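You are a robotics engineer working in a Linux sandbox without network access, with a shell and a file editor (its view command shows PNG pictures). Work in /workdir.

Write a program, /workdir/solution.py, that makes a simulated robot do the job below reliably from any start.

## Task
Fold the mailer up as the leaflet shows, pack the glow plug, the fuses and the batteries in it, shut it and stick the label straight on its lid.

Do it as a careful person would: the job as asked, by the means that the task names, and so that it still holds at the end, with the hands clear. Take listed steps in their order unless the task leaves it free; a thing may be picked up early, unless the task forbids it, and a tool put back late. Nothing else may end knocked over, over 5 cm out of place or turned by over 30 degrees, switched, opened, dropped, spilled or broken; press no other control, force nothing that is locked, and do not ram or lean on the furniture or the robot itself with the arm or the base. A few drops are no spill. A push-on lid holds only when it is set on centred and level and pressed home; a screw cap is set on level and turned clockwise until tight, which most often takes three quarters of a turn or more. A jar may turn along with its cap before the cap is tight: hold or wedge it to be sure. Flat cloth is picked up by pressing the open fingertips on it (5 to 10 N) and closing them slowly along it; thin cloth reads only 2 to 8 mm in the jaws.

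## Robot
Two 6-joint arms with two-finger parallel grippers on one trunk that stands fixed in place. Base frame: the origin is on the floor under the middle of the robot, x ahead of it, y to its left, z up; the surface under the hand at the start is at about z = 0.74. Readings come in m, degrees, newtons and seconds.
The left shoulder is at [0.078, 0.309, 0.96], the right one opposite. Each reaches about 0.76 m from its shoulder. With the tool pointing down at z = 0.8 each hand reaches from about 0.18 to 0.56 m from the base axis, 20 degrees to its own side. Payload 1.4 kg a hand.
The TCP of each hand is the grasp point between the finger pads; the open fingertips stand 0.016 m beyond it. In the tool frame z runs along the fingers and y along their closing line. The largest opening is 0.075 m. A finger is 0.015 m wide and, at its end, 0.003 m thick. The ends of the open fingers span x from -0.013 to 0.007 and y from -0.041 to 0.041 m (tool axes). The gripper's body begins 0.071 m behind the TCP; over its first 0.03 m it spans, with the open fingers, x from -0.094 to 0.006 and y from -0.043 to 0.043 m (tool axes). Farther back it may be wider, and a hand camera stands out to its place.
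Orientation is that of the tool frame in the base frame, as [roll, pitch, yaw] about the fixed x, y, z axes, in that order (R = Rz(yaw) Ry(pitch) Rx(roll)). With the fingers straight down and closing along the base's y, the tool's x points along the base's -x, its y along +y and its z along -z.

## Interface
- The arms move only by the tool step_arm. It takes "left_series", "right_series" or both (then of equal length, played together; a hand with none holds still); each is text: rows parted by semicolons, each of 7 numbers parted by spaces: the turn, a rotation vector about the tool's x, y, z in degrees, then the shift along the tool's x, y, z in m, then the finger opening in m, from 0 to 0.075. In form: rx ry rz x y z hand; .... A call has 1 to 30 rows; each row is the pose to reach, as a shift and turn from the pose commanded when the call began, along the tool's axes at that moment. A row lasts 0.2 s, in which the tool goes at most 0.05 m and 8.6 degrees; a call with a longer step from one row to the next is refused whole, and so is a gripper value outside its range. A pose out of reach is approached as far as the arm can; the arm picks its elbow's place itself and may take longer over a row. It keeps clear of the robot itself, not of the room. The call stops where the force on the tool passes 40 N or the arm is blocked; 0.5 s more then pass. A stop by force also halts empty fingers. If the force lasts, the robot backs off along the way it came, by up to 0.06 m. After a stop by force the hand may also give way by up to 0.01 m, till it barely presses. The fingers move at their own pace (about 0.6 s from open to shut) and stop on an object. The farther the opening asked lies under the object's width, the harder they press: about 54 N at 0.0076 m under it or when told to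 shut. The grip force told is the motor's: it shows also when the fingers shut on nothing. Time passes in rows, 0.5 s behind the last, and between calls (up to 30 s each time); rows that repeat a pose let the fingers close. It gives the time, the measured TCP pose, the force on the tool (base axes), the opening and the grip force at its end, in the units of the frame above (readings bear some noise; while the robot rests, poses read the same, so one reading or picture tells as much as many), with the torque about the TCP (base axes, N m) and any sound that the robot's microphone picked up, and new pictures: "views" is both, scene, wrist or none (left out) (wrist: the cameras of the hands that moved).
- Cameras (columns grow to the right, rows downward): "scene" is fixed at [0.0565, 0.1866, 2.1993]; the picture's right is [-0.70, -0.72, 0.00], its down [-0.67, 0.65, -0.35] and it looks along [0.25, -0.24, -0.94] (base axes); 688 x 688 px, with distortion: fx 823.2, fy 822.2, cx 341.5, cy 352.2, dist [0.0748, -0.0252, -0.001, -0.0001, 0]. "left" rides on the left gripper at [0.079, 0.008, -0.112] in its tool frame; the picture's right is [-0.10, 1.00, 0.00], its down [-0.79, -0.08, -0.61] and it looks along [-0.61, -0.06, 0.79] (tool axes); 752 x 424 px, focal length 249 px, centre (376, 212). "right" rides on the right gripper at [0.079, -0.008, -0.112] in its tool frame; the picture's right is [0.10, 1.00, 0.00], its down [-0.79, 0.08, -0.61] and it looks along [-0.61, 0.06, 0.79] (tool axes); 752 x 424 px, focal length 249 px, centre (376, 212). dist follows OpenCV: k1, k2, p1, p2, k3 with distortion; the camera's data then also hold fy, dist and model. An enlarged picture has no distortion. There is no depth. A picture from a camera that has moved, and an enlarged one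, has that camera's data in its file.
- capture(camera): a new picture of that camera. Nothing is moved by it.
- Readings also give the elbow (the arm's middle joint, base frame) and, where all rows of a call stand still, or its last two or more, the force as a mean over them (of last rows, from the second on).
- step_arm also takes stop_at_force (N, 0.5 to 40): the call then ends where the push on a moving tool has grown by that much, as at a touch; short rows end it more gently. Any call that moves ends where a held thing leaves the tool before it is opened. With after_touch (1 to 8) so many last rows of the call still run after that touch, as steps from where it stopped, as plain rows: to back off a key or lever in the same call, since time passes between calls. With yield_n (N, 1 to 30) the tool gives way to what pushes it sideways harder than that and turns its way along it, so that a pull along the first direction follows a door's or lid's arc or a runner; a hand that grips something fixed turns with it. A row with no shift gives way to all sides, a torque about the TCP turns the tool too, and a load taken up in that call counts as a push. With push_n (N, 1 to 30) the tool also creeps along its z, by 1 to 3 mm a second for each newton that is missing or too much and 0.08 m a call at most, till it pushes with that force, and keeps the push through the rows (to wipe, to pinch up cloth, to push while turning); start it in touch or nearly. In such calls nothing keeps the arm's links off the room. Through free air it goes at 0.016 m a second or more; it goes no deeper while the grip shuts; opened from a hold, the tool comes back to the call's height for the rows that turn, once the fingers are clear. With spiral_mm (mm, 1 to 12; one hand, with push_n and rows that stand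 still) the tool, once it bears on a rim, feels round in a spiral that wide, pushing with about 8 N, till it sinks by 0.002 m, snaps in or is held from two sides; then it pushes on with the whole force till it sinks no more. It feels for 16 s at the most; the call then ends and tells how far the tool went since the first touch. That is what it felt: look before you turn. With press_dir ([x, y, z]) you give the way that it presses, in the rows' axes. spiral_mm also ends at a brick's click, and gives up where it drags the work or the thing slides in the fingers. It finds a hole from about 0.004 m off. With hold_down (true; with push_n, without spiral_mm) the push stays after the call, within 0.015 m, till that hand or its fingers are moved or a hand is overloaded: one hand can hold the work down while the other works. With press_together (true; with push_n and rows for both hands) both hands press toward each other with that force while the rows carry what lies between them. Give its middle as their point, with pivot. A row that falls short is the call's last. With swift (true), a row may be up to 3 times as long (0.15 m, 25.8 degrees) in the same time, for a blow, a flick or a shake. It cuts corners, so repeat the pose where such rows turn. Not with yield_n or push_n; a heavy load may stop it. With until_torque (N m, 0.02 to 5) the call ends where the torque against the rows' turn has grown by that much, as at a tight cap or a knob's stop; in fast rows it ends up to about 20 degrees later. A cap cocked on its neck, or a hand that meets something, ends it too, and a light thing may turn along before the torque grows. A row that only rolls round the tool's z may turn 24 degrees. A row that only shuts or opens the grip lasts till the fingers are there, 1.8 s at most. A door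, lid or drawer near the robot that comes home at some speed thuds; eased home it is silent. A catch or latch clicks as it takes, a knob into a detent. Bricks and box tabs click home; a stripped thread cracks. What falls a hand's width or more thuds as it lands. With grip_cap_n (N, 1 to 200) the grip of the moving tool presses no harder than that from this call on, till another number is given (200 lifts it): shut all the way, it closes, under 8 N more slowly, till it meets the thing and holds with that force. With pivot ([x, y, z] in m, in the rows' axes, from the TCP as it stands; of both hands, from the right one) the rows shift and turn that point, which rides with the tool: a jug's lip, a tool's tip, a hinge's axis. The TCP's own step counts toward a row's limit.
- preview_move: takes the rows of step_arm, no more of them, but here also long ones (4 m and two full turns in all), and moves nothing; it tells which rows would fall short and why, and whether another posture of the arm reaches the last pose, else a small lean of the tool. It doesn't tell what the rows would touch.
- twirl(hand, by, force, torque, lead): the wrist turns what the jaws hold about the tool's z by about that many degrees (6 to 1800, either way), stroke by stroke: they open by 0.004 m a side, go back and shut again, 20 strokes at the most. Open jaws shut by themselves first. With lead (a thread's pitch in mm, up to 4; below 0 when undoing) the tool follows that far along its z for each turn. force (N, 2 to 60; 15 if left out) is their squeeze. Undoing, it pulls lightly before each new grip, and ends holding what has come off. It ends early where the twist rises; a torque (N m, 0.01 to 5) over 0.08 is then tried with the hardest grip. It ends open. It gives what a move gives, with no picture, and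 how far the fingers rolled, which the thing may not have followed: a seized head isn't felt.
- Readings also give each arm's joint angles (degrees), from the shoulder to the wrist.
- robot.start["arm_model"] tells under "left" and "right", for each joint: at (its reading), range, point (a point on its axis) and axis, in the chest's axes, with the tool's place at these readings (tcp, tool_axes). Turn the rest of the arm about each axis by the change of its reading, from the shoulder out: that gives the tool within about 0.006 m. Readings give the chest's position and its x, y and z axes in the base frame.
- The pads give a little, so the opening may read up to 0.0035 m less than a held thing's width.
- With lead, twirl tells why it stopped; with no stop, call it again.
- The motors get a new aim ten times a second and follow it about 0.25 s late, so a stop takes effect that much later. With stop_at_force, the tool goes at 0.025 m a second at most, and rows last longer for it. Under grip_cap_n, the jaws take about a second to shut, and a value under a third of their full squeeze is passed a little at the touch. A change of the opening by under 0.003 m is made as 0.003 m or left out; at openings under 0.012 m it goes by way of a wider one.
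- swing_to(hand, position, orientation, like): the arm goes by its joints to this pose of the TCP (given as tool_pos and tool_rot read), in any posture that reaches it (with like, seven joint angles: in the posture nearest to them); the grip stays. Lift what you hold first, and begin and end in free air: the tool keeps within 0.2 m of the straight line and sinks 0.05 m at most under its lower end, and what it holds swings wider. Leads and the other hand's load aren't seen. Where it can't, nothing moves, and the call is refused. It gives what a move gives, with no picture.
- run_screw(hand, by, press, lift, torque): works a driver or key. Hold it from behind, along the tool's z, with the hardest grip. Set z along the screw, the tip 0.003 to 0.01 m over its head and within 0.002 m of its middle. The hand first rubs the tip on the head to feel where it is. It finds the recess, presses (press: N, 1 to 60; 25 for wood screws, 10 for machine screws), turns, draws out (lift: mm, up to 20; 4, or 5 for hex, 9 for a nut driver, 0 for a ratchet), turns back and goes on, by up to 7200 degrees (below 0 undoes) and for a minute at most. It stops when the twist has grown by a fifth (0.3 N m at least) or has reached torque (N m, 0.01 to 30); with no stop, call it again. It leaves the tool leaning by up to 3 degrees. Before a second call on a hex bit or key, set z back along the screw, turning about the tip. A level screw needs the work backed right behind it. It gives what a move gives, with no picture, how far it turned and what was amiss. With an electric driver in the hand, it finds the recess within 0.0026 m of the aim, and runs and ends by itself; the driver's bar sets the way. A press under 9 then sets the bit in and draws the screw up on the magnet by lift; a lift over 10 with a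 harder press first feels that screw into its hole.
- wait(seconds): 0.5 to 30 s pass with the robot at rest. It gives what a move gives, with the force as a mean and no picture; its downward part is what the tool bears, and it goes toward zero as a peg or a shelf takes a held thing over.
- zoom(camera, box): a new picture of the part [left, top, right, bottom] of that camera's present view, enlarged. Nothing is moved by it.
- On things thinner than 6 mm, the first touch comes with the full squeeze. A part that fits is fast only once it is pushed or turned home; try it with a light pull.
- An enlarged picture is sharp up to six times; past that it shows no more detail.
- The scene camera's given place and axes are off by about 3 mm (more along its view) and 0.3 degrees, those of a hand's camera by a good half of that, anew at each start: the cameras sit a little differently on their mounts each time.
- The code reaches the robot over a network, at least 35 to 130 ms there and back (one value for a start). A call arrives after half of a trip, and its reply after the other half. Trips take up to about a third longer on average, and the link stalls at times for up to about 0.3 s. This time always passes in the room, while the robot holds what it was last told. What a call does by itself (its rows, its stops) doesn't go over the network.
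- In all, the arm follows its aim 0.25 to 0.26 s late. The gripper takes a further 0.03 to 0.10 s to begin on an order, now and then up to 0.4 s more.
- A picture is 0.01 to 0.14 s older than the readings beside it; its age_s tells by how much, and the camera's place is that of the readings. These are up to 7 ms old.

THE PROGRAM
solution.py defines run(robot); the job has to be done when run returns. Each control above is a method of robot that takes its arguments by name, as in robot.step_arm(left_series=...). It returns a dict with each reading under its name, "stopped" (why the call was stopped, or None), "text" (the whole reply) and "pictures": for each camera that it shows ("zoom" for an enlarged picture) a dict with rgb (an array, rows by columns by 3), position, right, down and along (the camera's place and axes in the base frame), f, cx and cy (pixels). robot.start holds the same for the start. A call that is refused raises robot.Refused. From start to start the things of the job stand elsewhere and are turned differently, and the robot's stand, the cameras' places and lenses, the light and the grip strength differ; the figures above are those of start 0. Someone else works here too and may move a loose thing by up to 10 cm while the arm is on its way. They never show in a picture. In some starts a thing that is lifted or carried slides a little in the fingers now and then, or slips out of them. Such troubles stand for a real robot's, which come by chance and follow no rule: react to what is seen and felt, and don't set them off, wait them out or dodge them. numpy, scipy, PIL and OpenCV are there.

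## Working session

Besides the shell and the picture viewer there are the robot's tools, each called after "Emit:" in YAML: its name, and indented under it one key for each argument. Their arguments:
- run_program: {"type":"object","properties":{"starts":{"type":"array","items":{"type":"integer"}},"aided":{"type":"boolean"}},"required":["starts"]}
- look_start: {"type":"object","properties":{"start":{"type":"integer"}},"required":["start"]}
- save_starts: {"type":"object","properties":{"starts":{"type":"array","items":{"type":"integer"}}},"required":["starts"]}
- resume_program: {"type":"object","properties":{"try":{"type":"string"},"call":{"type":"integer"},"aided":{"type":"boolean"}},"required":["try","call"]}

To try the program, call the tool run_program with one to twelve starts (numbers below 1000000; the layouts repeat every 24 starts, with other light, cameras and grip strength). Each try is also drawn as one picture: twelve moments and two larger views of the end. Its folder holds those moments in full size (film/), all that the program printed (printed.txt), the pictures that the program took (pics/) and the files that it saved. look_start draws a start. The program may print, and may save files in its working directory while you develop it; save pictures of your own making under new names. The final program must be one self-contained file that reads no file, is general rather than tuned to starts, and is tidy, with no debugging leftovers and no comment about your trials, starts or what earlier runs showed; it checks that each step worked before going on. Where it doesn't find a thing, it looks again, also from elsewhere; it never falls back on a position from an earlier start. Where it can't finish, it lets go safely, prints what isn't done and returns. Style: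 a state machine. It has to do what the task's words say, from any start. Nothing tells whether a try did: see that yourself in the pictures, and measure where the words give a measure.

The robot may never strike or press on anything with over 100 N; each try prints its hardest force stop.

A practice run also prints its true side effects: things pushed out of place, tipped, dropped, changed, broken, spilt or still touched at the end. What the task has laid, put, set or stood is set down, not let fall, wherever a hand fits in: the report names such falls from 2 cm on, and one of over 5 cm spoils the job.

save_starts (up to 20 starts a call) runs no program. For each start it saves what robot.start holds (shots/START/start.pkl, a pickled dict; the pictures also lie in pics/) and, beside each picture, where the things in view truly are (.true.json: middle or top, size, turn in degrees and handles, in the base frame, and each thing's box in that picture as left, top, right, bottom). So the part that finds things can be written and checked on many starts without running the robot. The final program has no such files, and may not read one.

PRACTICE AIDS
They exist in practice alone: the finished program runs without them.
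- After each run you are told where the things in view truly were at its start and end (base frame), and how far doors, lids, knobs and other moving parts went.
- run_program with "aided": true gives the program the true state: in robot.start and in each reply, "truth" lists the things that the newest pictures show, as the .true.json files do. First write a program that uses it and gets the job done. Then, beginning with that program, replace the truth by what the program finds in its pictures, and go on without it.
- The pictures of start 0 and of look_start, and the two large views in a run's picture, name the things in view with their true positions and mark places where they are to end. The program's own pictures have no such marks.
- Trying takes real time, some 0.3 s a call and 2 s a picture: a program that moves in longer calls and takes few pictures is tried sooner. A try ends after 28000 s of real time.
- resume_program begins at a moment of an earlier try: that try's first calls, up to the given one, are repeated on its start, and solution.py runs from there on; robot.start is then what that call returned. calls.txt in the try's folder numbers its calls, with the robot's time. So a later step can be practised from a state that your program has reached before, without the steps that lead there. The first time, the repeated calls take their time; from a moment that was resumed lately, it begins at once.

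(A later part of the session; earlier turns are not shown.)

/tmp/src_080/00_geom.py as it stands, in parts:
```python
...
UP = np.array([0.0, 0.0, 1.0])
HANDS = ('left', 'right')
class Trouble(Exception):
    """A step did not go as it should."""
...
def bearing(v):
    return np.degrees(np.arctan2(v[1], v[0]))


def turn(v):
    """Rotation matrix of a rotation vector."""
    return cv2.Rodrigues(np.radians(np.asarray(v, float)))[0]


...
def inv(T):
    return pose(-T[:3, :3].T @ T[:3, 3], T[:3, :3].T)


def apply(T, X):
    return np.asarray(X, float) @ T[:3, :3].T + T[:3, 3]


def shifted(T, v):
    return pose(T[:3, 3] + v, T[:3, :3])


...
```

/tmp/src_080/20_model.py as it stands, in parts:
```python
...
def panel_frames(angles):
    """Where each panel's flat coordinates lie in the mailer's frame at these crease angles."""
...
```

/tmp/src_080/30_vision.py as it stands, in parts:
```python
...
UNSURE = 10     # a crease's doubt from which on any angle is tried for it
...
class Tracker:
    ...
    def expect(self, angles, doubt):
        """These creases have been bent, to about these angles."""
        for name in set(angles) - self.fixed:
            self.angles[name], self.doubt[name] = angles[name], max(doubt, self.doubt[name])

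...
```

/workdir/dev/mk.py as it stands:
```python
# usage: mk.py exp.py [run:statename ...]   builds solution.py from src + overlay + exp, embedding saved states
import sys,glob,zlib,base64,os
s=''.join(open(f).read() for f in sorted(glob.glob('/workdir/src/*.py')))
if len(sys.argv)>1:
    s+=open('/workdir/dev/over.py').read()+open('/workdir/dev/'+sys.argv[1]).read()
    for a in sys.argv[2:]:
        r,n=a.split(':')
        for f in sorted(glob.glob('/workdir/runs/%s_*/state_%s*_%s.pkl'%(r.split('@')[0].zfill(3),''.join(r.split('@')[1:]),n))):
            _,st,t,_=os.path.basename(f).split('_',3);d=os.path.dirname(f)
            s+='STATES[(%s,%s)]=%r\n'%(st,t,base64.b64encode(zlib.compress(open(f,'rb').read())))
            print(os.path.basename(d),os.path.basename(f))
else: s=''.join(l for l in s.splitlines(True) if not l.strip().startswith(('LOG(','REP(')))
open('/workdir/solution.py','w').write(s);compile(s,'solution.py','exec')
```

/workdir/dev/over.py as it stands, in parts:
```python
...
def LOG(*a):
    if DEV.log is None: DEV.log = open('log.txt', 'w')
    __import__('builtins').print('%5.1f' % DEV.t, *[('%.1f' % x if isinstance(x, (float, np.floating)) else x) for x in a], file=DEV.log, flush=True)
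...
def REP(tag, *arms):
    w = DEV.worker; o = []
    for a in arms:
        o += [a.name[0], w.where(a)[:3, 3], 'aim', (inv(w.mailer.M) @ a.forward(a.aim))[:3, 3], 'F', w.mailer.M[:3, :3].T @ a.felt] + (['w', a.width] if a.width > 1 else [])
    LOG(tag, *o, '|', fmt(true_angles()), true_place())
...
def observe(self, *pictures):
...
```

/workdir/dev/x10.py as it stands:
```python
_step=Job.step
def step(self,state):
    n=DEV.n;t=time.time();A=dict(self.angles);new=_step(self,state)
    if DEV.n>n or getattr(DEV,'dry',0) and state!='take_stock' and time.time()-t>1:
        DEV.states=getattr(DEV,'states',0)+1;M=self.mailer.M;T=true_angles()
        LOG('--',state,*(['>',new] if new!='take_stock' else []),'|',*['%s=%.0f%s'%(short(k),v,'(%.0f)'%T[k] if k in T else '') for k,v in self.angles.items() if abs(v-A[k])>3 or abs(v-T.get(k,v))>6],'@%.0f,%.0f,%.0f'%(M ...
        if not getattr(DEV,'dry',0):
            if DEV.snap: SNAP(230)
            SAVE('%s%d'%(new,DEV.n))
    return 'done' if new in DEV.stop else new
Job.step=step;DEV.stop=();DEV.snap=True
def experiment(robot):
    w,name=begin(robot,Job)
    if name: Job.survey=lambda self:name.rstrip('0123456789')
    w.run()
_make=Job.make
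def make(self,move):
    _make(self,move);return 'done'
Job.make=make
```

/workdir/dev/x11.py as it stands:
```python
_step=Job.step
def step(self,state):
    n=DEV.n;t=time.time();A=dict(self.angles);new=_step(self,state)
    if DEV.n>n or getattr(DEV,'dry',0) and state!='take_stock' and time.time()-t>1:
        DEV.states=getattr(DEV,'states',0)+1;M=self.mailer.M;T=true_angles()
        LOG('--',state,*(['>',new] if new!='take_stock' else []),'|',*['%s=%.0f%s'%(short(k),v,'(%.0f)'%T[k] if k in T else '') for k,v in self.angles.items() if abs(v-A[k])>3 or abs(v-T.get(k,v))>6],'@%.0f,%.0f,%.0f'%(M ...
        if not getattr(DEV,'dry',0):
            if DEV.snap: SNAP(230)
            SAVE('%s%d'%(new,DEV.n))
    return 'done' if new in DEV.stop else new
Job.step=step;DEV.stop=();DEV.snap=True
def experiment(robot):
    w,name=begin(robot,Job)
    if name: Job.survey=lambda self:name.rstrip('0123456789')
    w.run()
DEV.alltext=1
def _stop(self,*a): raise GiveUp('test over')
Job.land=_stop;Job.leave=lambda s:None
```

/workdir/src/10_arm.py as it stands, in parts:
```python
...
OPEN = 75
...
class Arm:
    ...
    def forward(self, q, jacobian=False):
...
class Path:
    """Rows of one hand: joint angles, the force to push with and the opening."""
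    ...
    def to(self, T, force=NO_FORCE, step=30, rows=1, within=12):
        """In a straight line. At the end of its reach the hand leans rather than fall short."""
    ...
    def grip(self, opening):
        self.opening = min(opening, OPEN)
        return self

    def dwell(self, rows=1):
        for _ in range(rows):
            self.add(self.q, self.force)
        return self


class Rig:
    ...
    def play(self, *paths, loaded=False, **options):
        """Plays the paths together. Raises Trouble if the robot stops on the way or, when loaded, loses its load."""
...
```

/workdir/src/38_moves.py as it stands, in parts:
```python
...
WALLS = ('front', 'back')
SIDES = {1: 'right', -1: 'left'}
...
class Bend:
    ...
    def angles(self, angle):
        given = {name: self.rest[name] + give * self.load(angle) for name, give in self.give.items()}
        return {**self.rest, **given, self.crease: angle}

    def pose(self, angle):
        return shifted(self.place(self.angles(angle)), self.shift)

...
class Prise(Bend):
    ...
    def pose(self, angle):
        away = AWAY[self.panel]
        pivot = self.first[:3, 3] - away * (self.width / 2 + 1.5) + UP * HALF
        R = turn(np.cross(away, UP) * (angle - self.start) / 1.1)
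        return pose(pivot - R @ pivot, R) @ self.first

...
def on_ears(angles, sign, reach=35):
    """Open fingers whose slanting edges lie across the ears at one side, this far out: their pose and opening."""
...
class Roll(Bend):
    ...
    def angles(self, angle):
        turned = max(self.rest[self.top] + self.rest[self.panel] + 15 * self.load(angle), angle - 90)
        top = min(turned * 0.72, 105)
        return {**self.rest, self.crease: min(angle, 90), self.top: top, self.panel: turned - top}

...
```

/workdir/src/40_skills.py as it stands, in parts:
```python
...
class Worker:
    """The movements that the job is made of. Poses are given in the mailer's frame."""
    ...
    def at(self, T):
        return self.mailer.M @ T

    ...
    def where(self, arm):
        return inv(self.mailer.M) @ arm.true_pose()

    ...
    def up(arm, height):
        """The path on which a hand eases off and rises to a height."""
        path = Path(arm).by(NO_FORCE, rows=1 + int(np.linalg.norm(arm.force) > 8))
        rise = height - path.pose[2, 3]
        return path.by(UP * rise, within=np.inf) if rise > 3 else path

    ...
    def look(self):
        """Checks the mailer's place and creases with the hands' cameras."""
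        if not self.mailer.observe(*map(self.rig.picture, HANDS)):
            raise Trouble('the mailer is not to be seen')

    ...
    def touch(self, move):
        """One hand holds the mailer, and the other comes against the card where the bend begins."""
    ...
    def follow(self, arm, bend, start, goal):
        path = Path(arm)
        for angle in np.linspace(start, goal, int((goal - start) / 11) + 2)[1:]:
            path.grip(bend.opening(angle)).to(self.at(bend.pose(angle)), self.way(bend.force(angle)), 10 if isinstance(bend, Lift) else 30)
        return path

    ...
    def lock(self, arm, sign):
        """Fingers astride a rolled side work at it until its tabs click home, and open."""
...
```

```bash
cd /workdir; for r in 080_start81 080_start82 080_start84 083_start87 083_start88 083_start89 083_start91 083_start93; do t=$(grep -m1 clamped runs/$r/log.txt | awk '{print $1}'); echo "$r clamp at $t: $(ls runs/$r/state_* | awk -F_ -v t=$t '{ if ($4/10<t && $4>best) {best=$4; n=$0} } END {print n}')"; grep -A1 "clamped" runs/$r/log.txt | grep see | cut -c1-140 | head -4; done; cat src/20_model.py | sed -n 1,70p
```

```text
080_start81 clamp at 700.6: runs/080_start81/state_81_6865_take_stock480.pkl
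701.8   see47 lr ok 571/86 d1,0,1 fr=93(92) ba=73(72) Rou=17() Rin=4(0)
713.2   see49 lr ok 497/93 d0,0,-0 fr=91(90) Rin=4(0)
790.6   see54 lr ok 491/70 d2,-0,-0 fr=91(90)
080_start82 clamp at 761.8: runs/080_start82/state_82_7458_take_stock542.pkl
762.9   see54 lr ok 477/94 d-0,-0,0 fr=91(92) ba=82(80) Lou=18(0) Lto=16(7) Lin=4(-1)
776.2   see56 lr ok 461/104 d0,0,-0 fr=90(91) ba=86(86) li=-1() Lou=18(0) Lto=16(7) Lin=4(-1)
080_start84 clamp at 833.8: runs/080_start84/state_84_8194_take_stock565.pkl
834.9   see57 lr ok 507/66 d0,0,0
083_start87 clamp at 737.9: runs/083_start87/state_87_7237_take_stock470.pkl
739.0   see46 lr ok 575/52 d0,0,0 fr=85(85) ba=84(83) fl=36() Rin=-2(2)
795.4   see50 lr ok 511/70 d1,1,0 LB=89(90)
083_start88 clamp at 613.8: runs/083_start88/state_88_6009_take_stock401.pkl
614.8   see44 lr ok 542/77 d-0,1,0 ba=84(82) li=-4(-1) LF=95(98) LB=91(94) Lin=-5(-2)
667.7   see48 lr ok 502/56 d3,2,0 li=-4(-1) fl=35() Rou=49(48) Rto=27(40) Rin=29(14) LB=94(95)
724.7   see52 lr ok 492/52 d1,2,0 Rou=50(48) Rto=32(51) Rin=35(14) Lto=13(10)
083_start89 clamp at 533.3: runs/083_start89/state_89_5188_take_stock332.pkl
534.3   see36 lr ok 517/110 d4,-0,1 fr=69(68) ba=93(92)
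546.0   see38 lr ok 544/78 d2,0,0 ba=83(82) fl=32() Rou=11()
671.6   see44 lr ok 503/83 d0,-0,0 li=-5() fl=36() Rto=27(42) Rin=15(4)
757.8   see48 lr ok 404/57 d2,1,0 fr=86(85) ba=85(84) RB=75() Rou=36() Rto=26(53) Rin=31(1) Rwi=-2() Lto=12(9)
083_start91 clamp at 804.1: runs/083_start91/state_91_7893_take_stock525.pkl
805.2   see55 lr ok 487/96 d2,0,0 fr=73(71) ba=92(92)
818.6   see57 lr ok 458/79 d0,-0,0 fr=91(92) ba=84(82) LF=90(98) Lto=10(7)
923.1   see61 lr ok 488/110 d1,1,-0 RF=82(85) Rou=45(47) Rto=40(39) Rin=70(70) LF=92(93) LB=85(89) Lou=92(3) Lto=49(7) Lin=49(-1)
1038.8   see65 lr ok 490/45 d0,-1,0 fl=18() Rou=48(47) Rto=45(39) Rin=65(71) LB=85(89) Lto=10(7) Lin=-5(-1)
083_start93 clamp at 582.8: runs/083_start93/state_93_5686_take_stock371.pkl
583.9   see41 lr ok 514/65 d0,-0,-0 fr=90(89) RB=76() Rou=34() Lto=19(14) Lin=-6(-0)
682.1   see45 lr ok 484/78 d0,0,-0 fr=92() ba=85() Rou=46(48) Rto=42(44) Rin=68(66) Lto=19(14) Lin=-6(-0)
742.2   see49 lr ok 501/82 d-0,0,-0 fr=93(92) ba=84() Rou=48(48) Rto=46(44) LF=89(93) LB=85(86) Lto=20(14)
799.1   see53 lr ok 457/84 d0,0,-0 fr=88(91) ba=84() Rou=48(48) LF=89(96) LB=87(89) Lto=20(14)

# ---------------------------------------------------------------- the mailer's shape

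HALF = 1.4      # half the thickness of the card


def quarter(x, y, r, first):
    return [(x + r * cos(a), y + r * sin(a)) for a in first + np.linspace(0, 90, 5)]


def cut_pattern():
    """For each panel: its parent, a point on its crease, the way away from the crease, and its outline."""
    flap = [(-77.7, 224.3), (77.7, 224.3)] + quarter(55.7, 255, 22, 0) + quarter(-55.7, 255, 22, 90)
    ear = [(90, 60), (138.5, 60), (142.5, 64), (142.5, 97), (118, 111), (90, 113)]
    wing = [(82, 117), (95, 120.3), (105, 127.3), (115, 139), (131.5, 163.5), (131.5, 201), (82, 218)]
    inner = [(158, -54), (214.7, -51), (214.7, 51), (158, 54)]
    panels = {'base': (None, (0, 0), (0, 1), rectangle(-93.2, 93.2, -56.6, 56.6)),
              'front': ('base', (0, -56.6), (0, -1), rectangle(-90, 90, -114.8, -56.6)),
              'back': ('base', (0, 56.6), (0, 1), rectangle(-90, 90, 56.6, 114.8)),
              'lid': ('back', (0, 114.8), (0, 1), rectangle(-82, 82, 114.8, 224.3)),
              'flap': ('lid', (0, 224.3), (0, 1), flap)}
    for s, side in ((1, 'right '), (-1, 'left ')):
        def mirrored(outline, t=1):
            return (np.array(outline) * (s, t))[::s * t]
        panels[side + 'front ear'] = ('front', (s * 90, 0), (s, 0), mirrored(ear, -1))
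        panels[side + 'back ear'] = ('back', (s * 90, 0), (s, 0), mirrored(ear))
        panels[side + 'outer'] = ('base', (s * 93.2, 0), (s, 0), mirrored(rectangle(93.2, 151.2, -58.2, 58.2)))
        panels[side + 'top'] = (side + 'outer', (s * 151.2, 0), (s, 0), mirrored(rectangle(151.2, 158, -55, 55)))
        panels[side + 'inner'] = (side + 'top', (s * 158, 0), (s, 0), mirrored(inner))
        panels[side + 'wing'] = ('lid', (s * 82, 0), (s, 0), mirrored(wing))
    return ({n: p[0] for n, p in panels.items()}, {n: np.r_[p[1], 0.0] for n, p in panels.items()},
            {n: np.r_[p[2], 0.0] for n, p in panels.items()}, {n: np.array(p[3], float) for n, p in panels.items()})


PARENT, CREASE, AWAY, OUTLINE = cut_pattern()
PANELS = list(PARENT)
SLOTS = [rectangle(x - 2.2, x + 2.2, y - 12, y + 12) for x in (-86.2, 86.2) for y in (-30, 30)]


def panel_frames(angles):
    """Where each panel's flat coordinates lie in the mailer's frame at these crease angles."""
    frames = {'base': pose(UP * HALF)}
    for name in PANELS[1:]:
        away = AWAY[name]
        R = turn(np.array([away[1], -away[0], 0]) * angles[name])
        frames[name] = frames[PARENT[name]] @ pose(CREASE[name] - R @ CREASE[name], R)
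    return frames


def edge_samples(spacing=4):
    """Points along all cut edges and creases: panel number, place, tangent, outward normal, is a crease."""
    samples = []
    loops = [(name, OUTLINE[name], 1) for name in PANELS] + [('base', slot, -1) for slot in SLOTS]
    for name, outline, sign in loops:
        joined = [other for other in PANELS if PARENT[other] == name or PARENT[name] == other]
        for a, b in zip(outline, np.roll(outline, -1, 0)):
            along = unit(b - a)
            out = sign * np.array([along[1], -along[0]])
            n = max(1, int(np.linalg.norm(b - a) / spacing))
            for p in a + np.outer((np.arange(n) + 0.5) / n, b - a):
                notch = name == 'front' and abs(p[0]) < 12 and p[1] < -114
                tab = name.endswith('inner') and abs(p[0]) > 214 and 18 < abs(p[1]) < 42
                beyond = [other for other in joined if outside(OUTLINE[other], p + out / 2) < 0]
                if not notch and beyond in ([], [PARENT[name]]):
                    samples.append([PANELS.index(name), *(p + out * 3 * tab), 0, *along, 0, *out, 0, len(beyond)])
    samples = np.array(samples)
    return samples[:, 0].astype(int), samples[:, 1:4], samples[:, 4:7], samples[:, 7:10], samples[:, 10] > 0


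EDGE_PANEL, EDGE_POINT, EDGE_TANGENT, EDGE_OUT, EDGE_IS_CREASE = edge_samples()
```

```bash
cd /workdir; sed -n 60,297p src/10_arm.py
```

```text
        self.opening = min(self.width, OPEN)
        self.resign()

    def read(self, reply):
        R = Rotation.from_euler('xyz', reply[self.name + '_tool_rot'], degrees=True).as_matrix()
        self.reading = pose(np.array(reply[self.name + '_tool_pos']) * 1000 - UP * TABLE_Z, R) @ TIP
        self.angles = self.solve(self.reading, np.array(reply[self.name + '_joint angles'])[JOINTS])[0]
        self.width = reply[self.name + '_gripper_width'] * 1000
        self.felt = np.array(reply[self.name + '_contact_force'])

    def resign(self):
        """After a stop of either arm, the robot holds the pose that it reads."""
        self.command, self.force, self.trim = self.reading, NO_FORCE, np.zeros(6)
        self.slack = 0.0        # by how much the command is in doubt, after a stop or rows that fell short
        self.aim = self.angles + self.offset

    def forward(self, q, jacobian=False):
        T, points, axes = np.eye(4), [], []
        for point, axis, angle in zip(self.points, self.axes, q - self.zero):
            points.append(apply(T, point))
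            axes.append(T[:3, :3] @ axis)
            R = turn(axis * angle)
            T = T @ pose(point - R @ point, R)
        T = T @ self.end
        if not jacobian:
            return T
        return T, np.vstack([np.radians(np.cross(axes, T[:3, 3] - points).T), np.transpose(axes)])

    def solve(self, T, q, lever=3.0):
        """Joint angles for a pose, from a guess, and by how much they miss it. A degree counts as lever millimetres."""
        def step_with(J):
            return J.T @ np.linalg.solve(J @ J.T + 0.03 * np.eye(6), error)

        weight = np.repeat([1, lever], 3)
        for _ in range(40):
            F, J = self.forward(q, True)
            error = np.r_[T[:3, 3] - F[:3, 3], turn_of(T[:3, :3] @ F[:3, :3].T)] * weight
            if np.abs(error).max() < 0.02:
                break
            step = step_with(J * weight[:, None])
            stuck = np.where(step < 0, q <= self.low, q >= self.high)
            if stuck.any():
                step = step_with(J * np.outer(weight, ~stuck))
            last, q = q, np.clip(q + step * min(1, 25 / (np.abs(step).max() + 1e-9)), self.low, self.high)
            if np.abs(q - last).max() < 0.01:
                break
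        return q, np.linalg.norm(error)

    def posture(self, T):
        """Joint angles for a pose anywhere, or None if it is out of reach."""
        swing = bearing(T[:3, 3] - self.points[0])
        roll = wrap(swing + 180 - bearing(T[:3, 0]))
        q, miss = self.solve(T, np.array([-self.side * swing, 45, 75, 50, 90, -self.side * np.clip(roll, -110, 110)]))
        return q if miss < 1 and (q > self.low + 2).all() and (q < self.high - 2).all() else None

    def body(self, T, shape=None):
        """Points on the hand in a pose, and on the motor that stands out from its wrist, away from the shoulder."""
        wrist = apply(T, WRIST)
        across = heading(bearing(wrist - self.points[0]) + 90)
        out = unit(np.cross(T[:3, 2], across))
        motor = wrist + WRIST_POINTS @ [out, across, np.cross(out, across)]
        return np.vstack([apply(T, self.shape if shape is None else shape), motor])

    def torques(self, q, force):
        return np.degrees(self.forward(q, True)[1][:3].T @ force) / 1000

    def true_pose(self, offset=None):
        offset = self.offset if offset is None else offset
        return self.forward(self.angles + offset - GEAR_GIVE * self.torques(self.angles, self.force))

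    def order(self, q, force):
        """The pose to command so that the joints come to q while the fingertips push with this force."""
        self.sense = np.clip(self.sense + (q - self.aim) / 0.05, -1, 1)
        self.trim = self.trim * np.exp(-np.abs(q - self.aim).max() / 20)
        self.aim, self.force = q, force
        lead = FRICTION * self.sense + SAG + self.trim + (SERVO_GIVE + GEAR_GIVE) * self.torques(q, force)
        return self.forward(np.clip(q - self.offset + lead, self.low, self.high))


class Path:
    """Rows of one hand: joint angles, the force to push with and the opening."""

    def __init__(self, arm):
        self.arm, self.rows = arm, []
        self.q, self.force, self.opening = arm.aim, arm.force, arm.opening

    @property
    def pose(self):
        return self.arm.forward(self.q)

    def add(self, q, force):
        self.q, self.force = q, force
        self.rows.append((q, force, self.opening))

    def to(self, T, force=NO_FORCE, step=30, rows=1, within=12):
        """In a straight line. At the end of its reach the hand leans rather than fall short."""
        A, before = self.pose, self.force
        distance, angle = gap(A, T)
        n = int(max(rows, np.ceil(distance / step), np.ceil(angle / 7)))
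        for t in np.arange(1, n + 1) / n:
            q, miss = self.arm.solve(blend(A, T, t), self.q, 0.8)
            if miss > within:
                raise Trouble('the %s hand cannot reach its place' % self.arm.name)
            self.add(q, before + (force - before) * t)
        return self

    def by(self, v, **options):
        return self.to(shifted(self.pose, v), **options)

    def swing(self, T):
        """By the joints, through free air."""
        start, goal = self.q, self.arm.posture(T)
        if goal is None:
            raise Trouble('the %s hand cannot reach its place' % self.arm.name)
        distance, angle = gap(self.pose, T)
        n = int(max(1, np.ceil(distance / 38), np.ceil(angle / 7), np.ceil(np.abs(goal - start).max() / 9)))
        for t in np.arange(1, n + 1) / n:
            self.add(start + (goal - start) * t, NO_FORCE)
        return self

    def grip(self, opening):
        self.opening = min(opening, OPEN)
        return self

    def dwell(self, rows=1):
        for _ in range(rows):
            self.add(self.q, self.force)
        return self


class Rig:
    """The robot: plays paths and takes pictures."""

    def __init__(self, robot):
        self.robot = robot
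        self.arms = {name: Arm(name, robot.start) for name in HANDS}
        self.clicks = 0
        self.resting = True

    def take(self, reply):
        for arm in self.arms.values():
            if arm.name + '_tool_pos' in reply:
                arm.read(reply)
        self.clicks += str(reply.get('heard')).count('click')
        return reply

    def play(self, *paths, loaded=False, **options):
        """Plays the paths together. Raises Trouble if the robot stops on the way or, when loaded, loses its load."""
        n, self.resting = max(len(p.rows) for p in paths), False
        arms = [p.dwell(n - len(p.rows)).arm for p in paths]
        rows = [[(p.arm.order(*p.rows[i][:2]), p.rows[i][2]) for p in paths] for i in range(n)]
        while rows:
            rows = self.short_steps(arms, rows)
            series = {arm.name + '_series': '; '.join(self.row_text(arm, *row[k]) for row in rows[:30])
                      for k, arm in enumerate(arms)}
            reply = self.take(self.robot.step_arm(**series, **options))
            ends = [self.reached(arm, reply) for arm in arms]
            stopped, played = reply['stopped'], min(len(rows), *[row for row, _ in ends])
            for arm, (T, opening), (_, short) in zip(arms, rows[played - 1], ends):
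                arm.command = blend(T, arm.reading, short / max(short, gap(T, arm.reading)[0], 1))
                arm.opening, arm.slack = opening, arm.slack + short
            if stopped and 'left the tool' in stopped and not loaded:
                played = min(int(re.search(r'\d+', stopped).group()), len(rows) - 1)
                for arm in arms:
                    arm.command, arm.slack = arm.reading, arm.slack + 1
            elif stopped:
                for arm in self.arms.values():
                    arm.resign()
                    arm.slack = 1.0
                raise Trouble(stopped)
            rows = rows[played:]
            if rows and played < 30 and max(arm.slack for arm in arms) > 25:
                raise Trouble('a hand cannot follow its way')

    @staticmethod
    def reached(arm, reply):
        """The row at which a call has ended if an arm fell short there, and by how much it did."""
        for key, note in reply.items():
            if 'out of reach' in key and not any(name in key for name in HANDS if name != arm.name):
                short = re.search(r'short by ([\d.]+) m', note)
                return int(re.search(r'\d+', note).group()), 1 + 1000 * float(short.group(1)) if short else 10
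        return 30, 0

    @staticmethod
    def short_steps(arms, rows):
        """The same rows, with more between those that lie too far apart."""
        steps, last = [], [arm.command for arm in arms]
        for row in rows:
            parts = max(int(max(d / 44, a / 8)) + 1 for d, a in map(gap, last, [T for T, _ in row]))
            for t in np.arange(1, parts + 1) / parts:
                steps.append([(blend(A, B, t), opening) for A, (B, opening) in zip(last, row)])
            last = [T for T, _ in row]
        return steps

    @staticmethod
    def row_text(arm, T, opening):
        D = TIP @ inv(arm.command) @ T @ inv(TIP)
        return ' '.join('%.5f' % v for v in np.r_[turn_of(D[:3, :3]), D[:3, 3] / 1000, opening / 1000])

    def swing_to(self, arm, q):
        """Moves an arm to joint angles by the robot's own means, after which its command is known."""
        tool = arm.forward(q) @ inv(TIP)
        self.take(self.robot.swing_to(
            hand=arm.name, position=((tool[:3, 3] + UP * TABLE_Z) / 1000).tolist(),
            orientation=Rotation.from_matrix(tool[:3, :3]).as_euler('xyz', degrees=True).tolist(), like=np.insert(q, 2, 0).tolist()))
        self.resting = False
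        self.rest()
        arm.resign()
        arm.command = tool @ TIP

    def settle(self, arm, T, within=1.5, tries=3):
        """Brings a free hand that is near a pose onto it."""
        for _ in range(tries):
            self.rest()
            if gap(arm.true_pose(), T)[0] <= within:
                break
            goal = arm.solve(T, arm.aim)[0]
            lag = arm.aim - (arm.angles + arm.offset)
            arm.trim = np.clip(arm.trim + 0.8 * lag, -1.5, 1.5)
            path = Path(arm)
            path.add(goal, NO_FORCE)
            self.play(path)

    def wait(self, seconds):
        self.take(self.robot.wait(seconds=seconds))

    def rest(self):
        """Waits until the arms have come to rest."""
        for _ in range(4):
            if not self.resting:
                before = np.array([arm.angles for arm in self.arms.values()])
                self.wait(0.5)
                self.resting = abs(before - [arm.angles for arm in self.arms.values()]).max() < 1.2

    def picture(self, camera):
        self.rest()
        return Picture(self.take(self.robot.capture(camera=camera))['pictures'][camera], camera)
```

```bash
cd /workdir; sed -n '/^class Tracker/,$p' src/30_vision.py; sed -n 1,30p src/10_arm.py
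```

```text
class Tracker:
    """A Kalman filter on the arms' joint offsets, the cameras' mounts and the mailer's place; and its creases."""

    OFFSETS = {'left': slice(0, 6), 'right': slice(9, 15)}
    MOUNTS = {'left': slice(6, 9), 'right': slice(15, 18)}
    SCENE, PLACE = slice(18, 24), slice(24, 27)
    MEANS = {'left': slice(27, 33), 'right': slice(33, 39)}     # about these the offsets vary with the posture
    VARIATION = 0.9
    UNMODELLED = np.array([1.0, 1.0, 1.0, 0.25, 0.25, 0.25])
    SURPRISE = np.diag(([1.0] * 6 + [0] * 3) * 2 + [0] * 6 + [6, 6, 2] + [0] * 12) ** 2

    def __init__(self, rig):
        self.rig = rig
        self.x = np.zeros(39)
        self.P = np.diag(([0] * 6 + [1.2] * 3) * 2 + [3, 3, 5, 0.3, 0.3, 0.3, 100, 100, 30] + [1.2, 1.2, 1.5, 2, 2, 2] * 2) ** 2
        for name in HANDS:
            self.drift(name, 0)
        self.angles = {name: 0.0 for name in PANELS[1:]}
        self.doubt = {name: 0.0 for name in PANELS[1:]}
        self.fixed = set()      # the creases that are locked
        self.postures = {name: arm.angles for name, arm in rig.arms.items()}

    @property
    def M(self):
        return flat_pose(*self.x[self.PLACE])

    def place(self, x, y, yaw, shift=10, twist=3):
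        """The mailer is now about here."""
        self.x[self.PLACE] = x, y, yaw
        self.P[self.PLACE, :] = self.P[:, self.PLACE] = 0
        self.disturb(shift, twist)

    def follow(self, spot, place, twist):
        """A spot of the mailer has been taken to this place, and the mailer turned by this much."""
        yaw = self.x[self.PLACE][2] + twist
        self.place(*(place - turn(UP * yaw) @ spot)[:2], yaw)

    def disturb(self, shift, twist):
        self.P[self.PLACE, self.PLACE] += np.diag([shift, shift, twist]) ** 2

    def drift(self, name, kept):
        """An arm has moved: its offsets keep only this share of their difference from their means."""
        joints, F = self.OFFSETS[name], np.eye(len(self.x))
        F[joints, joints], F[joints, self.MEANS[name]] = np.eye(6) * kept, np.eye(6) * (1 - kept)
        self.x, self.P = F @ self.x, F @ self.P @ F.T
        self.P[joints, joints] += np.eye(6) * (1 - kept ** 2) * self.VARIATION ** 2

    def camera(self, picture, x=None):
        """The true pose of the camera that has just taken this picture."""
        x = self.x if x is None else x
        if picture.camera == 'scene':
            error = x[self.SCENE]
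            return picture.pose @ pose(error[:3], turn(error[3:]))
        arm = self.rig.arms[picture.camera]
        mount = inv(arm.forward(arm.angles)) @ picture.pose
        return arm.true_pose(x[self.OFFSETS[arm.name]]) @ mount @ pose(x[self.MOUNTS[arm.name]])

    def search(self, picture, middle, span, twist):
        """The place (x, y, yaw) within these bounds at which the mailer's shape covers the most card."""
        C = self.camera(picture)
        frames = panel_frames(self.angles)
        X, R = edge_places(self.angles, slice(None, None, 5), np.zeros(len(EDGE_PANEL[::5])))
        out = np.einsum('nij,nj->ni', R, EDGE_OUT[::5])
        bare = card_met(frames, apply(inv(self.M), C[:3, 3]), X + 12 * out)[1] < 0
        points = np.vstack([X - 12 * out, (X + 12 * out)[bare]])
        weights = np.r_[np.ones(len(X)), -np.ones(bare.sum())]
        card = np.where(picture.is_card(), 1, -0.4).astype(np.float32)

        def best(middle, span, twist, step):
            blur = 0.4 * step * picture.focal[0] / np.linalg.norm(C[:3, 3] - [*middle[:2], 0])
            layer = cv2.copyMakeBorder(cv2.GaussianBlur(card, (0, 0), blur), 1, 1, 1, 1, cv2.BORDER_CONSTANT, 0)
            steps = np.arange(-span, span + 1, step)
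            places = np.array([(middle[0] + x, middle[1] + y, 0) for x in steps for y in steps])
            found = []
            for yaw in middle[2] + np.arange(-twist, twist + 1, step / 2):
                U = picture.pixels(places[:, None] + points @ turn(UP * yaw).T, C)
                U = np.clip(U + 1.5, 0, picture.size + 1).astype(int)
                scores = layer[U[..., 1], U[..., 0]] @ weights
                found.append((scores.max(), *places[scores.argmax(), :2], yaw))
            return sorted(found, reverse=True)

        return max(best(rough[1:], 18, 9, 6)[0] for rough in best(middle, span, twist, 20)[:5])[1:]

    def expect(self, angles, doubt):
        """These creases have been bent, to about these angles."""
        for name in set(angles) - self.fixed:
            self.angles[name], self.doubt[name] = angles[name], max(doubt, self.doubt[name])

    def know(self, angles, doubt):
        """These creases are held at these angles; without any doubt, for good."""
        self.angles.update(angles)
        self.doubt.update(dict.fromkeys(angles, doubt))
        self.fixed.update(angles if doubt == 0 else ())

    def fit(self, pictures):
        """The best fit of the mailer to pictures, near where it is thought to be, and the filter's state after it."""
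        def relative(picture, x):
            return inv(flat_pose(*x[self.PLACE])) @ self.camera(picture, x)

        views = [View(picture, relative(picture, self.x)) for picture in pictures]
        J = slope(lambda x: np.concatenate([view.nudge_to(relative(view.picture, x)) for view in views]), self.x)
        loose = {name: max(doubt, 3) for name, doubt in self.doubt.items()
                 if name not in self.fixed and (doubt > 1.5 or abs(self.angles[name]) > 8)}
        guesses = []
        for P, reaches, odds in ((self.P, [12], 15), (self.P + self.SURPRISE, [30, 20, 12], 0), (self.P + self.SURPRISE, [12], 0)):
            spread = J @ P @ J.T + np.diag(np.tile(self.UNMODELLED, len(views)) ** 2)
            fit = EdgeFit(views, spread, self.angles, loose, np.zeros(len(J)), reaches + [8, 5, 3, 3])
            guesses.append((fit.merit + odds, fit, P, spread))
        _, fit, P, spread = max(guesses, key=lambda guess: guess[0])
        for name in PANELS[1:]:
            if loose.get(name, 0) >= UNSURE or name in set(fit.astray) - self.fixed and fit.matched > fit.missed:
                for shape in shapes(name):
                    if max(abs(angle - fit.angles[crease]) for crease, angle in shape.items()) > 5:
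                        loose.update({crease: max(6, loose.get(crease, 0)) for crease in shape})
                        other = EdgeFit(views, spread, {**fit.angles, **shape}, loose, fit.x[:fit.n], [8, 8, 5, 3, 3])
                        fit = other if other.merit > fit.merit + 8 and other.matched > fit.matched + 4 else fit
        gain = P @ J.T @ np.linalg.inv(spread)
        return fit, self.x + gain @ fit.x[:fit.n], P - gain @ (spread - fit.covariance[:fit.n, :fit.n]) @ gain.T

    def observe(self, *pictures):
        """Fits the mailer to pictures just taken, seeks it if it is not where it was, and tells whether it was found."""
        for name in [picture.camera for picture in pictures if picture.camera in HANDS]:
            now = self.rig.arms[name].angles
            moved, self.postures[name] = abs(now - self.postures[name]), now
            self.drift(name, 1 / np.hypot(1, 0.11 + 0.014 * moved + 0.009 * moved.max()))
        known = self.x.copy(), self.P.copy()
        fit, x, P = self.fit(pictures)
        for camera in ('scene',) + HANDS:
            if fit.missed > 0.25 * fit.matched:
                self.place(*self.search(self.rig.picture(camera), known[0][self.PLACE], 120, 90), 8, 3)
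                other = self.fit(pictures)
                fit, x, P = other if other[0].merit > fit.merit + 30 else (fit, x, P)
        self.last_fit = fit
        if fit.matched < 50 or fit.missed > 0.45 * fit.matched:
            self.x, self.P = known
            return False
        self.x, self.P = x, P
        self.angles.update(fit.angles)
        for (name, doubt), variance in zip(fit.loose.items(), fit.covariance.diagonal()[fit.n:]):
            self.doubt[name] = min(doubt, 3 * variance ** 0.5 + 0.2 * doubt)
        for name, arm in self.rig.arms.items():
            change = self.x[self.OFFSETS[name]] - arm.offset
            arm.offset, arm.aim = arm.offset + change, arm.aim + change
        return True

# ---------------------------------------------------------------- arms

JOINTS = [0, 1, 3, 4, 5, 6]
TIP = pose([1, 0, 16])                                            # the fingertips, seen from the TCP
SERVO_GIVE = np.degrees(1 / np.array([80, 80, 80, 13, 13, 10.0]))   # degrees per N m
GEAR_GIVE = np.array([0.08, 0.065, 0.065, 0.2, 0.2, 0.2])         # the part that the readings miss
FRICTION = np.array([0.45, 1.1, 0.85, 0.65, 0.65, 0.65])          # how far a joint trails its command
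SAG = np.array([0, -0.14, -0.03, 0, 0, 0])
NO_FORCE = np.zeros(3)
OPEN = 75


def finger_points(opening=0.0):
    """Points on the two fingers, in the hand's frame."""
    points = []
    for z in np.arange(0, -72, -1.5):
        back = np.interp(z, [-71, -51, 0], [-96, -56, -6])
        thick = np.interp(z, [-76, -26, -16, 0], [25, 8, 6, 3])
        points += [(x, s * (opening / 2 + t), z) for x in np.linspace(back, 6, 5) for t in (0, thick) for s in (1, -1)]
    return np.array(points)


SHUT_FINGERS = finger_points()
HAND_POINTS = np.vstack([
    SHUT_FINGERS[::7],
    [(x, y, z) for x in np.linspace(-95, 5, 8) for y in np.linspace(-46, 46, 7) for z in (-87, -106)],      # body
    [(30 * cos(a) - 45, 30 * sin(a), -z) for a in range(0, 360, 45) for z in range(120, 241, 20)],         # motor
    [(x, y, z) for x in range(0, 101, 20) for y in (-22, 0, 22) for z in (-124, -150)]])                   # camera
UPPER_POINTS = HAND_POINTS[HAND_POINTS[:, 2] < -30]
```

```bash
cd /workdir; cp -r src /tmp/src_083; cat > dev/r1.py <<'EOF'
def ear_points(angles, sign, reach):
    frames, side = panel_frames(angles), SIDES[sign]
    x, y = sign * (90 + reach), np.interp(reach, [28, 52.5], [111, 97])
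    return np.array([apply(frames[side + ' front ear'], (x, -y, 0)), apply(frames[side + ' back ear'], (x, y, 0))])
def walls(self, tag, *arms, **exp):
    self.mailer.expect({name: self.angles[name] for name in WALLS}, 5)
    ok=self.mailer.observe(*map(self.rig.picture, HANDS))
    REP(tag+' est %.1f %.1f' % (self.angles['front'], self.angles['back']), *arms)
def true_up(self, arm, sign, goal, reach=35):
    now, then = (ear_points(a, sign, reach) for a in (self.angles, {**self.angles, 'front': goal, 'back': goal}))
    spans = [(p[1] - p[0])[1:] for p in (now, then)]
    R = turn(np.array([bearing(spans[1]) - bearing(spans[0]), 0, 0]))
    step = pose(then.mean(0) - R @ now.mean(0), R)
    change = np.linalg.norm(spans[1]) - np.linalg.norm(spans[0])
    LOG('   true_up roll %.1f change %.1f' % (bearing(spans[1]) - bearing(spans[0]), change), then.mean(0) - now.mean(0))
    T = self.at(step @ inv(self.mailer.M) @ arm.forward(arm.aim))
    self.rig.play(Path(arm).grip(max(13, arm.opening + change * (abs(change) > 1.5))).to(T, arm.force, rows=3).dwell())
def clamp(self, arm, sign):
    bias = 2
    for _ in range(6):
        walls_ = np.array([self.angles[name] for name in WALLS])
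        reach = next((r for r in range(35, 45) if on_ears(self.angles, sign, r)[1] < OPEN), 45)
        path = Path(arm)
        for t in np.r_[0, 0, np.linspace(0, 1, 9)]:
            T, opening = on_ears({**self.angles, **dict(zip(WALLS, walls_ + t * (91 - walls_)))}, sign, reach)
            above = not path.rows
            path.grip(opening).to(self.at(shifted(T, [0, bias, 10 * above])), -UP * min(18, 1.8 * len(path.rows)), rows=1 + 2 * above)
        self.rig.play(path.dwell())
        self.mailer.expect({name: 88 for name in WALLS}, UNSURE)
        walls(self, 'clamped r%d' % reach, arm)
        front, back = (self.angles[name] for name in WALLS)
        if min(front, back) > 79 and reach < 39:
            for k in range(3):
                if max(abs(self.angles[n] - 88.5) for n in WALLS) < 1.6: break
                true_up(self, arm, sign, 88.5, reach); walls(self, 'trued', arm)
            return
        bias += np.clip(0.25 * (front - back), -2.5, 2.5) * (reach < 39)
        self.rig.play(self.up(arm, 80))
        self.mailer.expect({name: min(self.angles[name], 76) for name in WALLS}, 6)
        self.look()
    raise Trouble('the front and the back wall do not come upright')
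def roll(self, move):
    arm, roll, holder = self.hand[move.sign], move.bend, self.hand[-move.sign]
    self.touch(move)
    self.rig.play(self.follow(arm, roll, roll.start, 155))
    def see(tag, angle):
        self.mailer.expect({k: v for k, v in roll.angles(angle).items() if k in (roll.crease, roll.top, roll.panel)}, 10)
        self.mailer.expect({SIDES[move.sign] + e: 91 for e in (' front ear', ' back ear')}, 5)
        walls(self, tag, arm, holder)
    see('at155', 155)
    for k in range(3):
        if max(abs(self.angles[n] - 88) for n in WALLS) > 2:
            true_up(self, holder, -move.sign, 88); see('trued', 155)
        self.rig.play(self.follow(arm, roll, 155, 220).dwell(2))
        passed = self.where(arm)[2, 3] < roll.pose(220)[2, 3] + 13
        see('curled', 220 if passed else 185)
        if passed:
            self.rig.play(self.follow(arm, roll, 220, move.goal).dwell())
            see('rolled', 250)
            if min(self.angles[n] for n in WALLS) < 88:
                true_up(self, holder, -move.sign, 90.5); see('trued', 250)
            self.mailer.expect({roll.crease: 57, roll.top: 50, roll.panel: 62}, UNSURE)
            self.lock(arm, move.sign)
            break
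        self.rig.play(Path(arm).grip(roll.opening(155)).to(self.at(roll.pose(155)), rows=4))
        see('back', 155)
    self.rig.play(self.up(arm, 80 if self.tabs[move.sign] else 125))
    REP('up', arm)
Worker.roll, Worker.clamp = roll, clamp
EOF
cat dev/x10.py dev/r1.py > dev/x11.py
cat > dev/rv.sh <<'EOF'
#!/bin/bash
# rv.sh RUN START : roll log
grep -vE "  see|PRINT|resumed|!card|!hands| -- " runs/$(printf %03d $((10#$1)))_start$2/log.txt | sed -E 's/array\(//g; s/\]\)/]/g; s/ +/ /g; s/\[ /[/g; s/ \]/]/g; s/([0-9])\.[0-9]?([],])/\1\2/g; s/\[(-?[0-9]+)\.[0-9]? (-?[0-9]+)\.[0-9]? /[\1 \2 /g; s/ aim \[[^]]*\]//g; s/ (lid|li|fl|Lwi|Rwi|Lou|Lto|Lin)=-?[0-9]+//g; s/ t0$//' | cut -c1-${W:-190}
EOF
chmod +x dev/rv.sh
python3 dev/mk.py x11.py 83@93:take_stock371 83@91:take_stock525 83@89:take_stock332 83@88:take_stock401 83@87:take_stock470 80@82:take_stock542 80@81:take_stock480 80@84:take_stock565; grep -n "^ *3[67][0-9]" runs/083_start93/calls.txt | sed -n 8,16p | cut -c1-100
```

```text
083_start93 state_93_5686_take_stock371.pkl
083_start91 state_91_7893_take_stock525.pkl
083_start89 state_89_5188_take_stock332.pkl
083_start88 state_88_6009_take_stock401.pkl
083_start87 state_87_7237_take_stock470.pkl
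080_start82 state_82_7458_take_stock542.pkl
080_start81 state_81_6865_take_stock480.pkl
080_start84 state_84_8194_take_stock565.pkl
367:367 567.6 s wait
368:368 568.6 s wait
369:369 568.7 s capture
370:370 568.8 s capture
371:371 571.0 s zoom
372:372 576.3 s step_arm
373:373 577.4 s wait
374:374 578.4 s wait
375:375 578.5 s capture
```

Emit:
resume_program:
  try: "083_start93"
  call: 371
  aided: true

```text
start 93: the program ran to its end; ended at 654 s after 48 calls; force stops 0; side effects: order mailer left front ear is still touched; order mailer left back ear is still touched; picture: runs/084_start93/film.png
truly, at the start (base frame, m): mailer middle [0.479, 0.113, 0.741], turned 30.0 degrees; glow plug middle [0.571, 0.367, 0.749], turned -19.0 degrees; mailer inside top [0.477, 0.117, 0.743], turned 30.0 degrees; fuses middle [0.349, 0.496, 0.748], turned 96.0 degrees; batteries middle [0.561, 0.467, 0.748], turned -168.0 degrees; label middle [0.654, -0.166, 0.815], turned -102.0 degrees; mailer tuck flap middle [0.353, 0.329, 0.741], turned to -0.0 degrees (shut 90.0, open 0.0); mailer left inner wall middle [0.318, 0.019, 0.741], turned to 0.0 degrees (shut 90.0, open 0.0); mailer left wall top middle [0.345, 0.035, 0.741], turned to -0.0 degrees (shut 90.0, open 0.0); mailer lid middle [0.393, 0.26, 0.741], turned to -0.0 degrees (shut 90.0, open 0.0); mailer left outer wall middle [0.373, 0.052, 0.741], turned to -0.0 degrees (shut 90.0, open 0.0); mailer left back ear middle [0.337, 0.128, 0.741], turned to 0.0 degrees (shut 90.0, open 0.0); mailer left lid wing middle [0.304, 0.208, 0.741], turned to 0.0 degrees (shut 90.0, open 0.0); mailer right lid wing middle [0.482, 0.313, 0.741], turned to 0.0 degrees (shut 90.0, open 0.0);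 mailer left front ear middle [0.422, -0.017, 0.741], turned to -0.0 degrees (shut 90.0, open 0.0); mailer back wall middle [0.436, 0.187, 0.741], turned to -0.0 degrees (shut 90.0, open 0.0)
truly, at the end (base frame, m): mailer middle [0.425, 0.085, 0.741], turned -89.0 degrees; glow plug middle [0.449, 0.461, 0.749], turned -18.0 degrees; mailer inside top [0.429, 0.085, 0.743], turned -89.0 degrees; fuses middle [0.349, 0.496, 0.748], turned 96.0 degrees; batteries middle [0.561, 0.467, 0.748], turned -168.0 degrees; label middle [0.654, -0.166, 0.815], turned -102.0 degrees; mailer right wall top middle [0.427, -0.006, 0.8], turned to 81.9 degrees (shut 90.0, open 0.0); mailer left front ear middle [0.391, 0.172, 0.769], turned to 93.2 degrees (shut 90.0, open 0.0); mailer left back ear middle [0.455, 0.176, 0.77], turned to 88.1 degrees (shut 90.0, open 0.0); mailer right inner wall middle [0.426, -0.002, 0.772], turned to 97.3 degrees (shut 90.0, open 0.0); mailer right outer wall middle [0.427, -0.009, 0.771], turned to 89.6 degrees (shut 90.0, open 0.0); mailer right lid wing middle [0.487, -0.017, 0.855], turned to 0.0 degrees (shut 90.0, open 0.0); mailer left outer wall middle [0.422, 0.207, 0.742], turned to 0.9 degrees (shut 90.0, open 0.0); mailer right front ear middle [0.395, -0.006, 0.769], turned to 89.5 degrees (shut 90.0, open 0.0); mailer left lid wing middle [0.483, 0.189, 0.855], turned to 0.1 degrees (shut 90.0, open 0.0); mailer left wall top middle [0.421, 0.239, 0.743], turned to 13.8 degrees (shut 90.0, open 0.0)
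truly, parts that move: mailer tuck flap turns from 90 (shut) to 0 (open) degrees: -0 at the start, -0 to 44.7 on the way, 20.3 at the end; mailer left inner wall turns from 90 (shut) to 0 (open) degrees: 0 at the start, -0.6 to 14.9 on the way, -0.4 at the end; mailer left wall top turns from 90 (shut) to 0 (open) degrees: -0 at the start, -0 to 37.3 on the way, 13.8 at the end; mailer lid turns from 90 (shut) to 0 (open) degrees: -0 at the start, -0.6 to 13.7 on the way, -0.6 at the end; mailer left outer wall turns from 90 (shut) to 0 (open) degrees: -0 at the start, -0 to 12.6 on the way, 0.9 at the end; mailer left back ear turns from 90 (shut) to 0 (open) degrees: 0 at the start, -0.1 to 144.6 on the way, 88.1 at the end; mailer left lid wing turns from 90 (shut) to 0 (open) degrees: 0 at the start, 0 to 0.1 on the way, 0.1 at the end; mailer right lid wing turns from 90 (shut) to 0 (open) degrees: 0 at the start, 0 to 0 on the way, 0 at the end
```

```bash
cd /workdir; dev/rv.sh 84 93
```

```text
583.9 clamped r43 est 84.3 89.7 l [-79 2 53] F [-0 1 19] w 15.8 | fr=84 ba=89 Rin=2 LF=90 LB=82 @423,85,-89
596.8 clamped r35 est 87.8 89.6 l [-77 0 56] F [-0 0 19] w 31.3 | fr=89 ba=89 Rin=2 LF=92 LB=86 @424,85,-89
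604.7 touch right outer [-4 -2 0] F [1 -2 2]
608.9 at155 est 88.7 90.3 r [99 -3 58] F [4 -2 4] w 49.0 l [-77 0 55] F [0 1 19] w 31.3 | RF=90 RB=90 Rou=90 Rto=75 Rin=10 LF=92 LB=86 @424,85,-89
608.9 true_up roll 1.3 change 2.7 [0 0 0]
614.8 trued est 88.8 88.2 r [99 -3 58] F [3 -2 3] w 49.0 l [-77 0 57] F [-0 1 14] w 34.5 | RF=90 RB=90 Rou=90 Rto=77 Rin=9 LF=92 LB=87 @424,85,-89
621.6 curled est 88.3 87.9 r [84 -0 40] F [0 -1 3] w 34.3 l [-77 -0 58] F [-0 1 14] w 34.5 | RF=90 RB=90 Rou=90 Rto=99 Rin=39 LF=92 LB=87 @424,85,-89
627.6 rolled est 87.9 88.1 r [82 2 21] F [0 -1 4] w 29.5 l [-77 -0 58] F [-0 3 14] w 34.5 | RF=90 RB=90 Rou=90 Rto=99 Rin=59 LF=92 LB=87 @424,85,-89
627.6 true_up roll 0.1 change -4.4 [0 0 -1]
633.1 trued est 87.6 89.7 r [82 3 20] F [0 0 3] w 29.5 l [-77 -0 56] F [-0 0 18] w 30.4 | RF=90 RB=90 Rou=90 Rto=99 Rin=59 LF=92 LB=87 @424,85,-89
644.9 squeezed r [87 4 21] F [4 -2 1] w 9.0 | RF=90 RB=90 Rou=90 Rto=74 Rin=106 LF=93 LB=88 @425,85,-89
646.6 TEXT heard: click, click
648.1 regripped 8 r [90 4 21] F [-2 2 -0] w 9.5 | RF=90 RB=90 Rou=90 Rto=81 Rin=100 LF=93 LB=88 @425,85,-89
649.9 slid r [91 2 6] F [-1 0 19] w 9.5 | RF=90 RB=90 Rou=90 Rto=82 Rin=98 LF=93 LB=88 @425,85,-89
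653.9 up r [90 9 82] F [0 -0 -1] w 31.5 | RF=90 RB=90 Rou=90 Rto=82 Rin=97 LF=93 LB=88 @425,85,-89
```

Emit:
resume_program:
  try: "083_start91"
  call: 525
  aided: true

```text
start 91: the program ran to its end; ended at 890 s after 57 calls; force stops 0; side effects: none; picture: runs/085_start91/film.png
truly, at the start (base frame, m): mailer middle [0.417, -0.001, 0.741], turned -123.0 degrees; glow plug middle [0.359, 0.457, 0.749], turned -142.0 degrees; mailer inside top [0.42, -0.003, 0.743], turned -123.0 degrees; fuses middle [0.342, 0.332, 0.748], turned 22.0 degrees; batteries middle [0.631, 0.27, 0.748], turned 143.0 degrees; label middle [0.596, -0.271, 0.815], turned -122.0 degrees; mailer left front ear middle [0.408, 0.141, 0.741], turned to -0.0 degrees (shut 90.0, open 0.0); mailer left inner wall middle [0.518, 0.156, 0.741], turned to 0.0 degrees (shut 90.0, open 0.0); mailer left wall top middle [0.501, 0.129, 0.741], turned to 0.0 degrees (shut 90.0, open 0.0); mailer left outer wall middle [0.483, 0.102, 0.741], turned to -0.0 degrees (shut 90.0, open 0.0); mailer front wall middle [0.345, 0.046, 0.741], turned to 0.0 degrees (shut 90.0, open 0.0); mailer right inner wall middle [0.316, -0.157, 0.741], turned to 0.0 degrees (shut 90.0, open 0.0); mailer right wall top middle [0.333, -0.131, 0.741], turned to 0.0 degrees (shut 90.0, open 0.0); mailer right back ear middle [0.425, -0.143, 0.741], turned to 0.0 degrees (shut 90.0, open 0.0); mailer left back ear middle [0.55, 0.05, 0.741], turned to 0.0 degrees (shut 90.0, open 0.0); mailer right outer wall middle [0.35, -0.104, 0.741], turned to -0.0 degrees (shut 90.0, open 0.0)
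truly, at the end (base frame, m): mailer middle [0.437, 0.098, 0.741], turned -82.0 degrees; glow plug middle [0.365, 0.536, 0.749], turned -141.0 degrees; mailer inside top [0.441, 0.098, 0.743], turned -82.0 degrees; fuses middle [0.506, 0.464, 0.748], turned 23.0 degrees; batteries middle [0.575, 0.366, 0.748], turned 143.0 degrees; label middle [0.596, -0.271, 0.815], turned -122.0 degrees; mailer left inner wall middle [0.412, 0.282, 0.75], turned to -0.6 degrees (shut 90.0, open 0.0); mailer right inner wall middle [0.46, -0.079, 0.773], turned to 2.4 degrees (shut 90.0, open 0.0); mailer left wall top middle [0.416, 0.251, 0.745], turned to 7.0 degrees (shut 90.0, open 0.0); mailer right front ear middle [0.411, 0.0, 0.774], turned to 80.7 degrees (shut 90.0, open 0.0); mailer right wall top middle [0.457, -0.054, 0.753], turned to 27.6 degrees (shut 90.0, open 0.0); mailer left front ear middle [0.388, 0.181, 0.774], turned to 91.0 degrees (shut 90.0, open 0.0); mailer left outer wall middle [0.421, 0.219, 0.743], turned to 2.8 degrees (shut 90.0, open 0.0); mailer left lid wing middle [0.513, 0.212, 0.85], turned to -1.5 degrees (shut 90.0, open 0.0); mailer right outer wall middle [0.453, -0.023, 0.746], turned to 9.5 degrees (shut 90.0, open 0.0); mailer left back ear middle [0.465, 0.195, 0.775], turned to 84.6 degrees (shut 90.0, open 0.0)
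truly, parts that move: mailer left front ear turns from 90 (shut) to 0 (open) degrees: -0 at the start, -4.6 to 158.8 on the way, 91 at the end; mailer left inner wall turns from 90 (shut) to 0 (open) degrees: 0 at the start, -0.6 to 14.4 on the way, -0.6 at the end; mailer left wall top turns from 90 (shut) to 0 (open) degrees: 0 at the start, -0.1 to 26 on the way, 7 at the end; mailer left outer wall turns from 90 (shut) to 0 (open) degrees: -0 at the start, -0 to 16.6 on the way, 2.8 at the end; mailer front wall turns from 90 (shut) to 0 (open) degrees: 0 at the start, 0 to 137 on the way, 92.4 at the end; mailer right inner wall turns from 90 (shut) to 0 (open) degrees: 0 at the start, -0.5 to 14.9 on the way, 2.4 at the end; mailer right wall top turns from 90 (shut) to 0 (open) degrees: 0 at the start, 0 to 37.9 on the way, 27.6 at the end; mailer right back ear turns from 90 (shut) to 0 (open) degrees: 0 at the start, -0.1 to 137.2 on the way, 74.1 at the end
```

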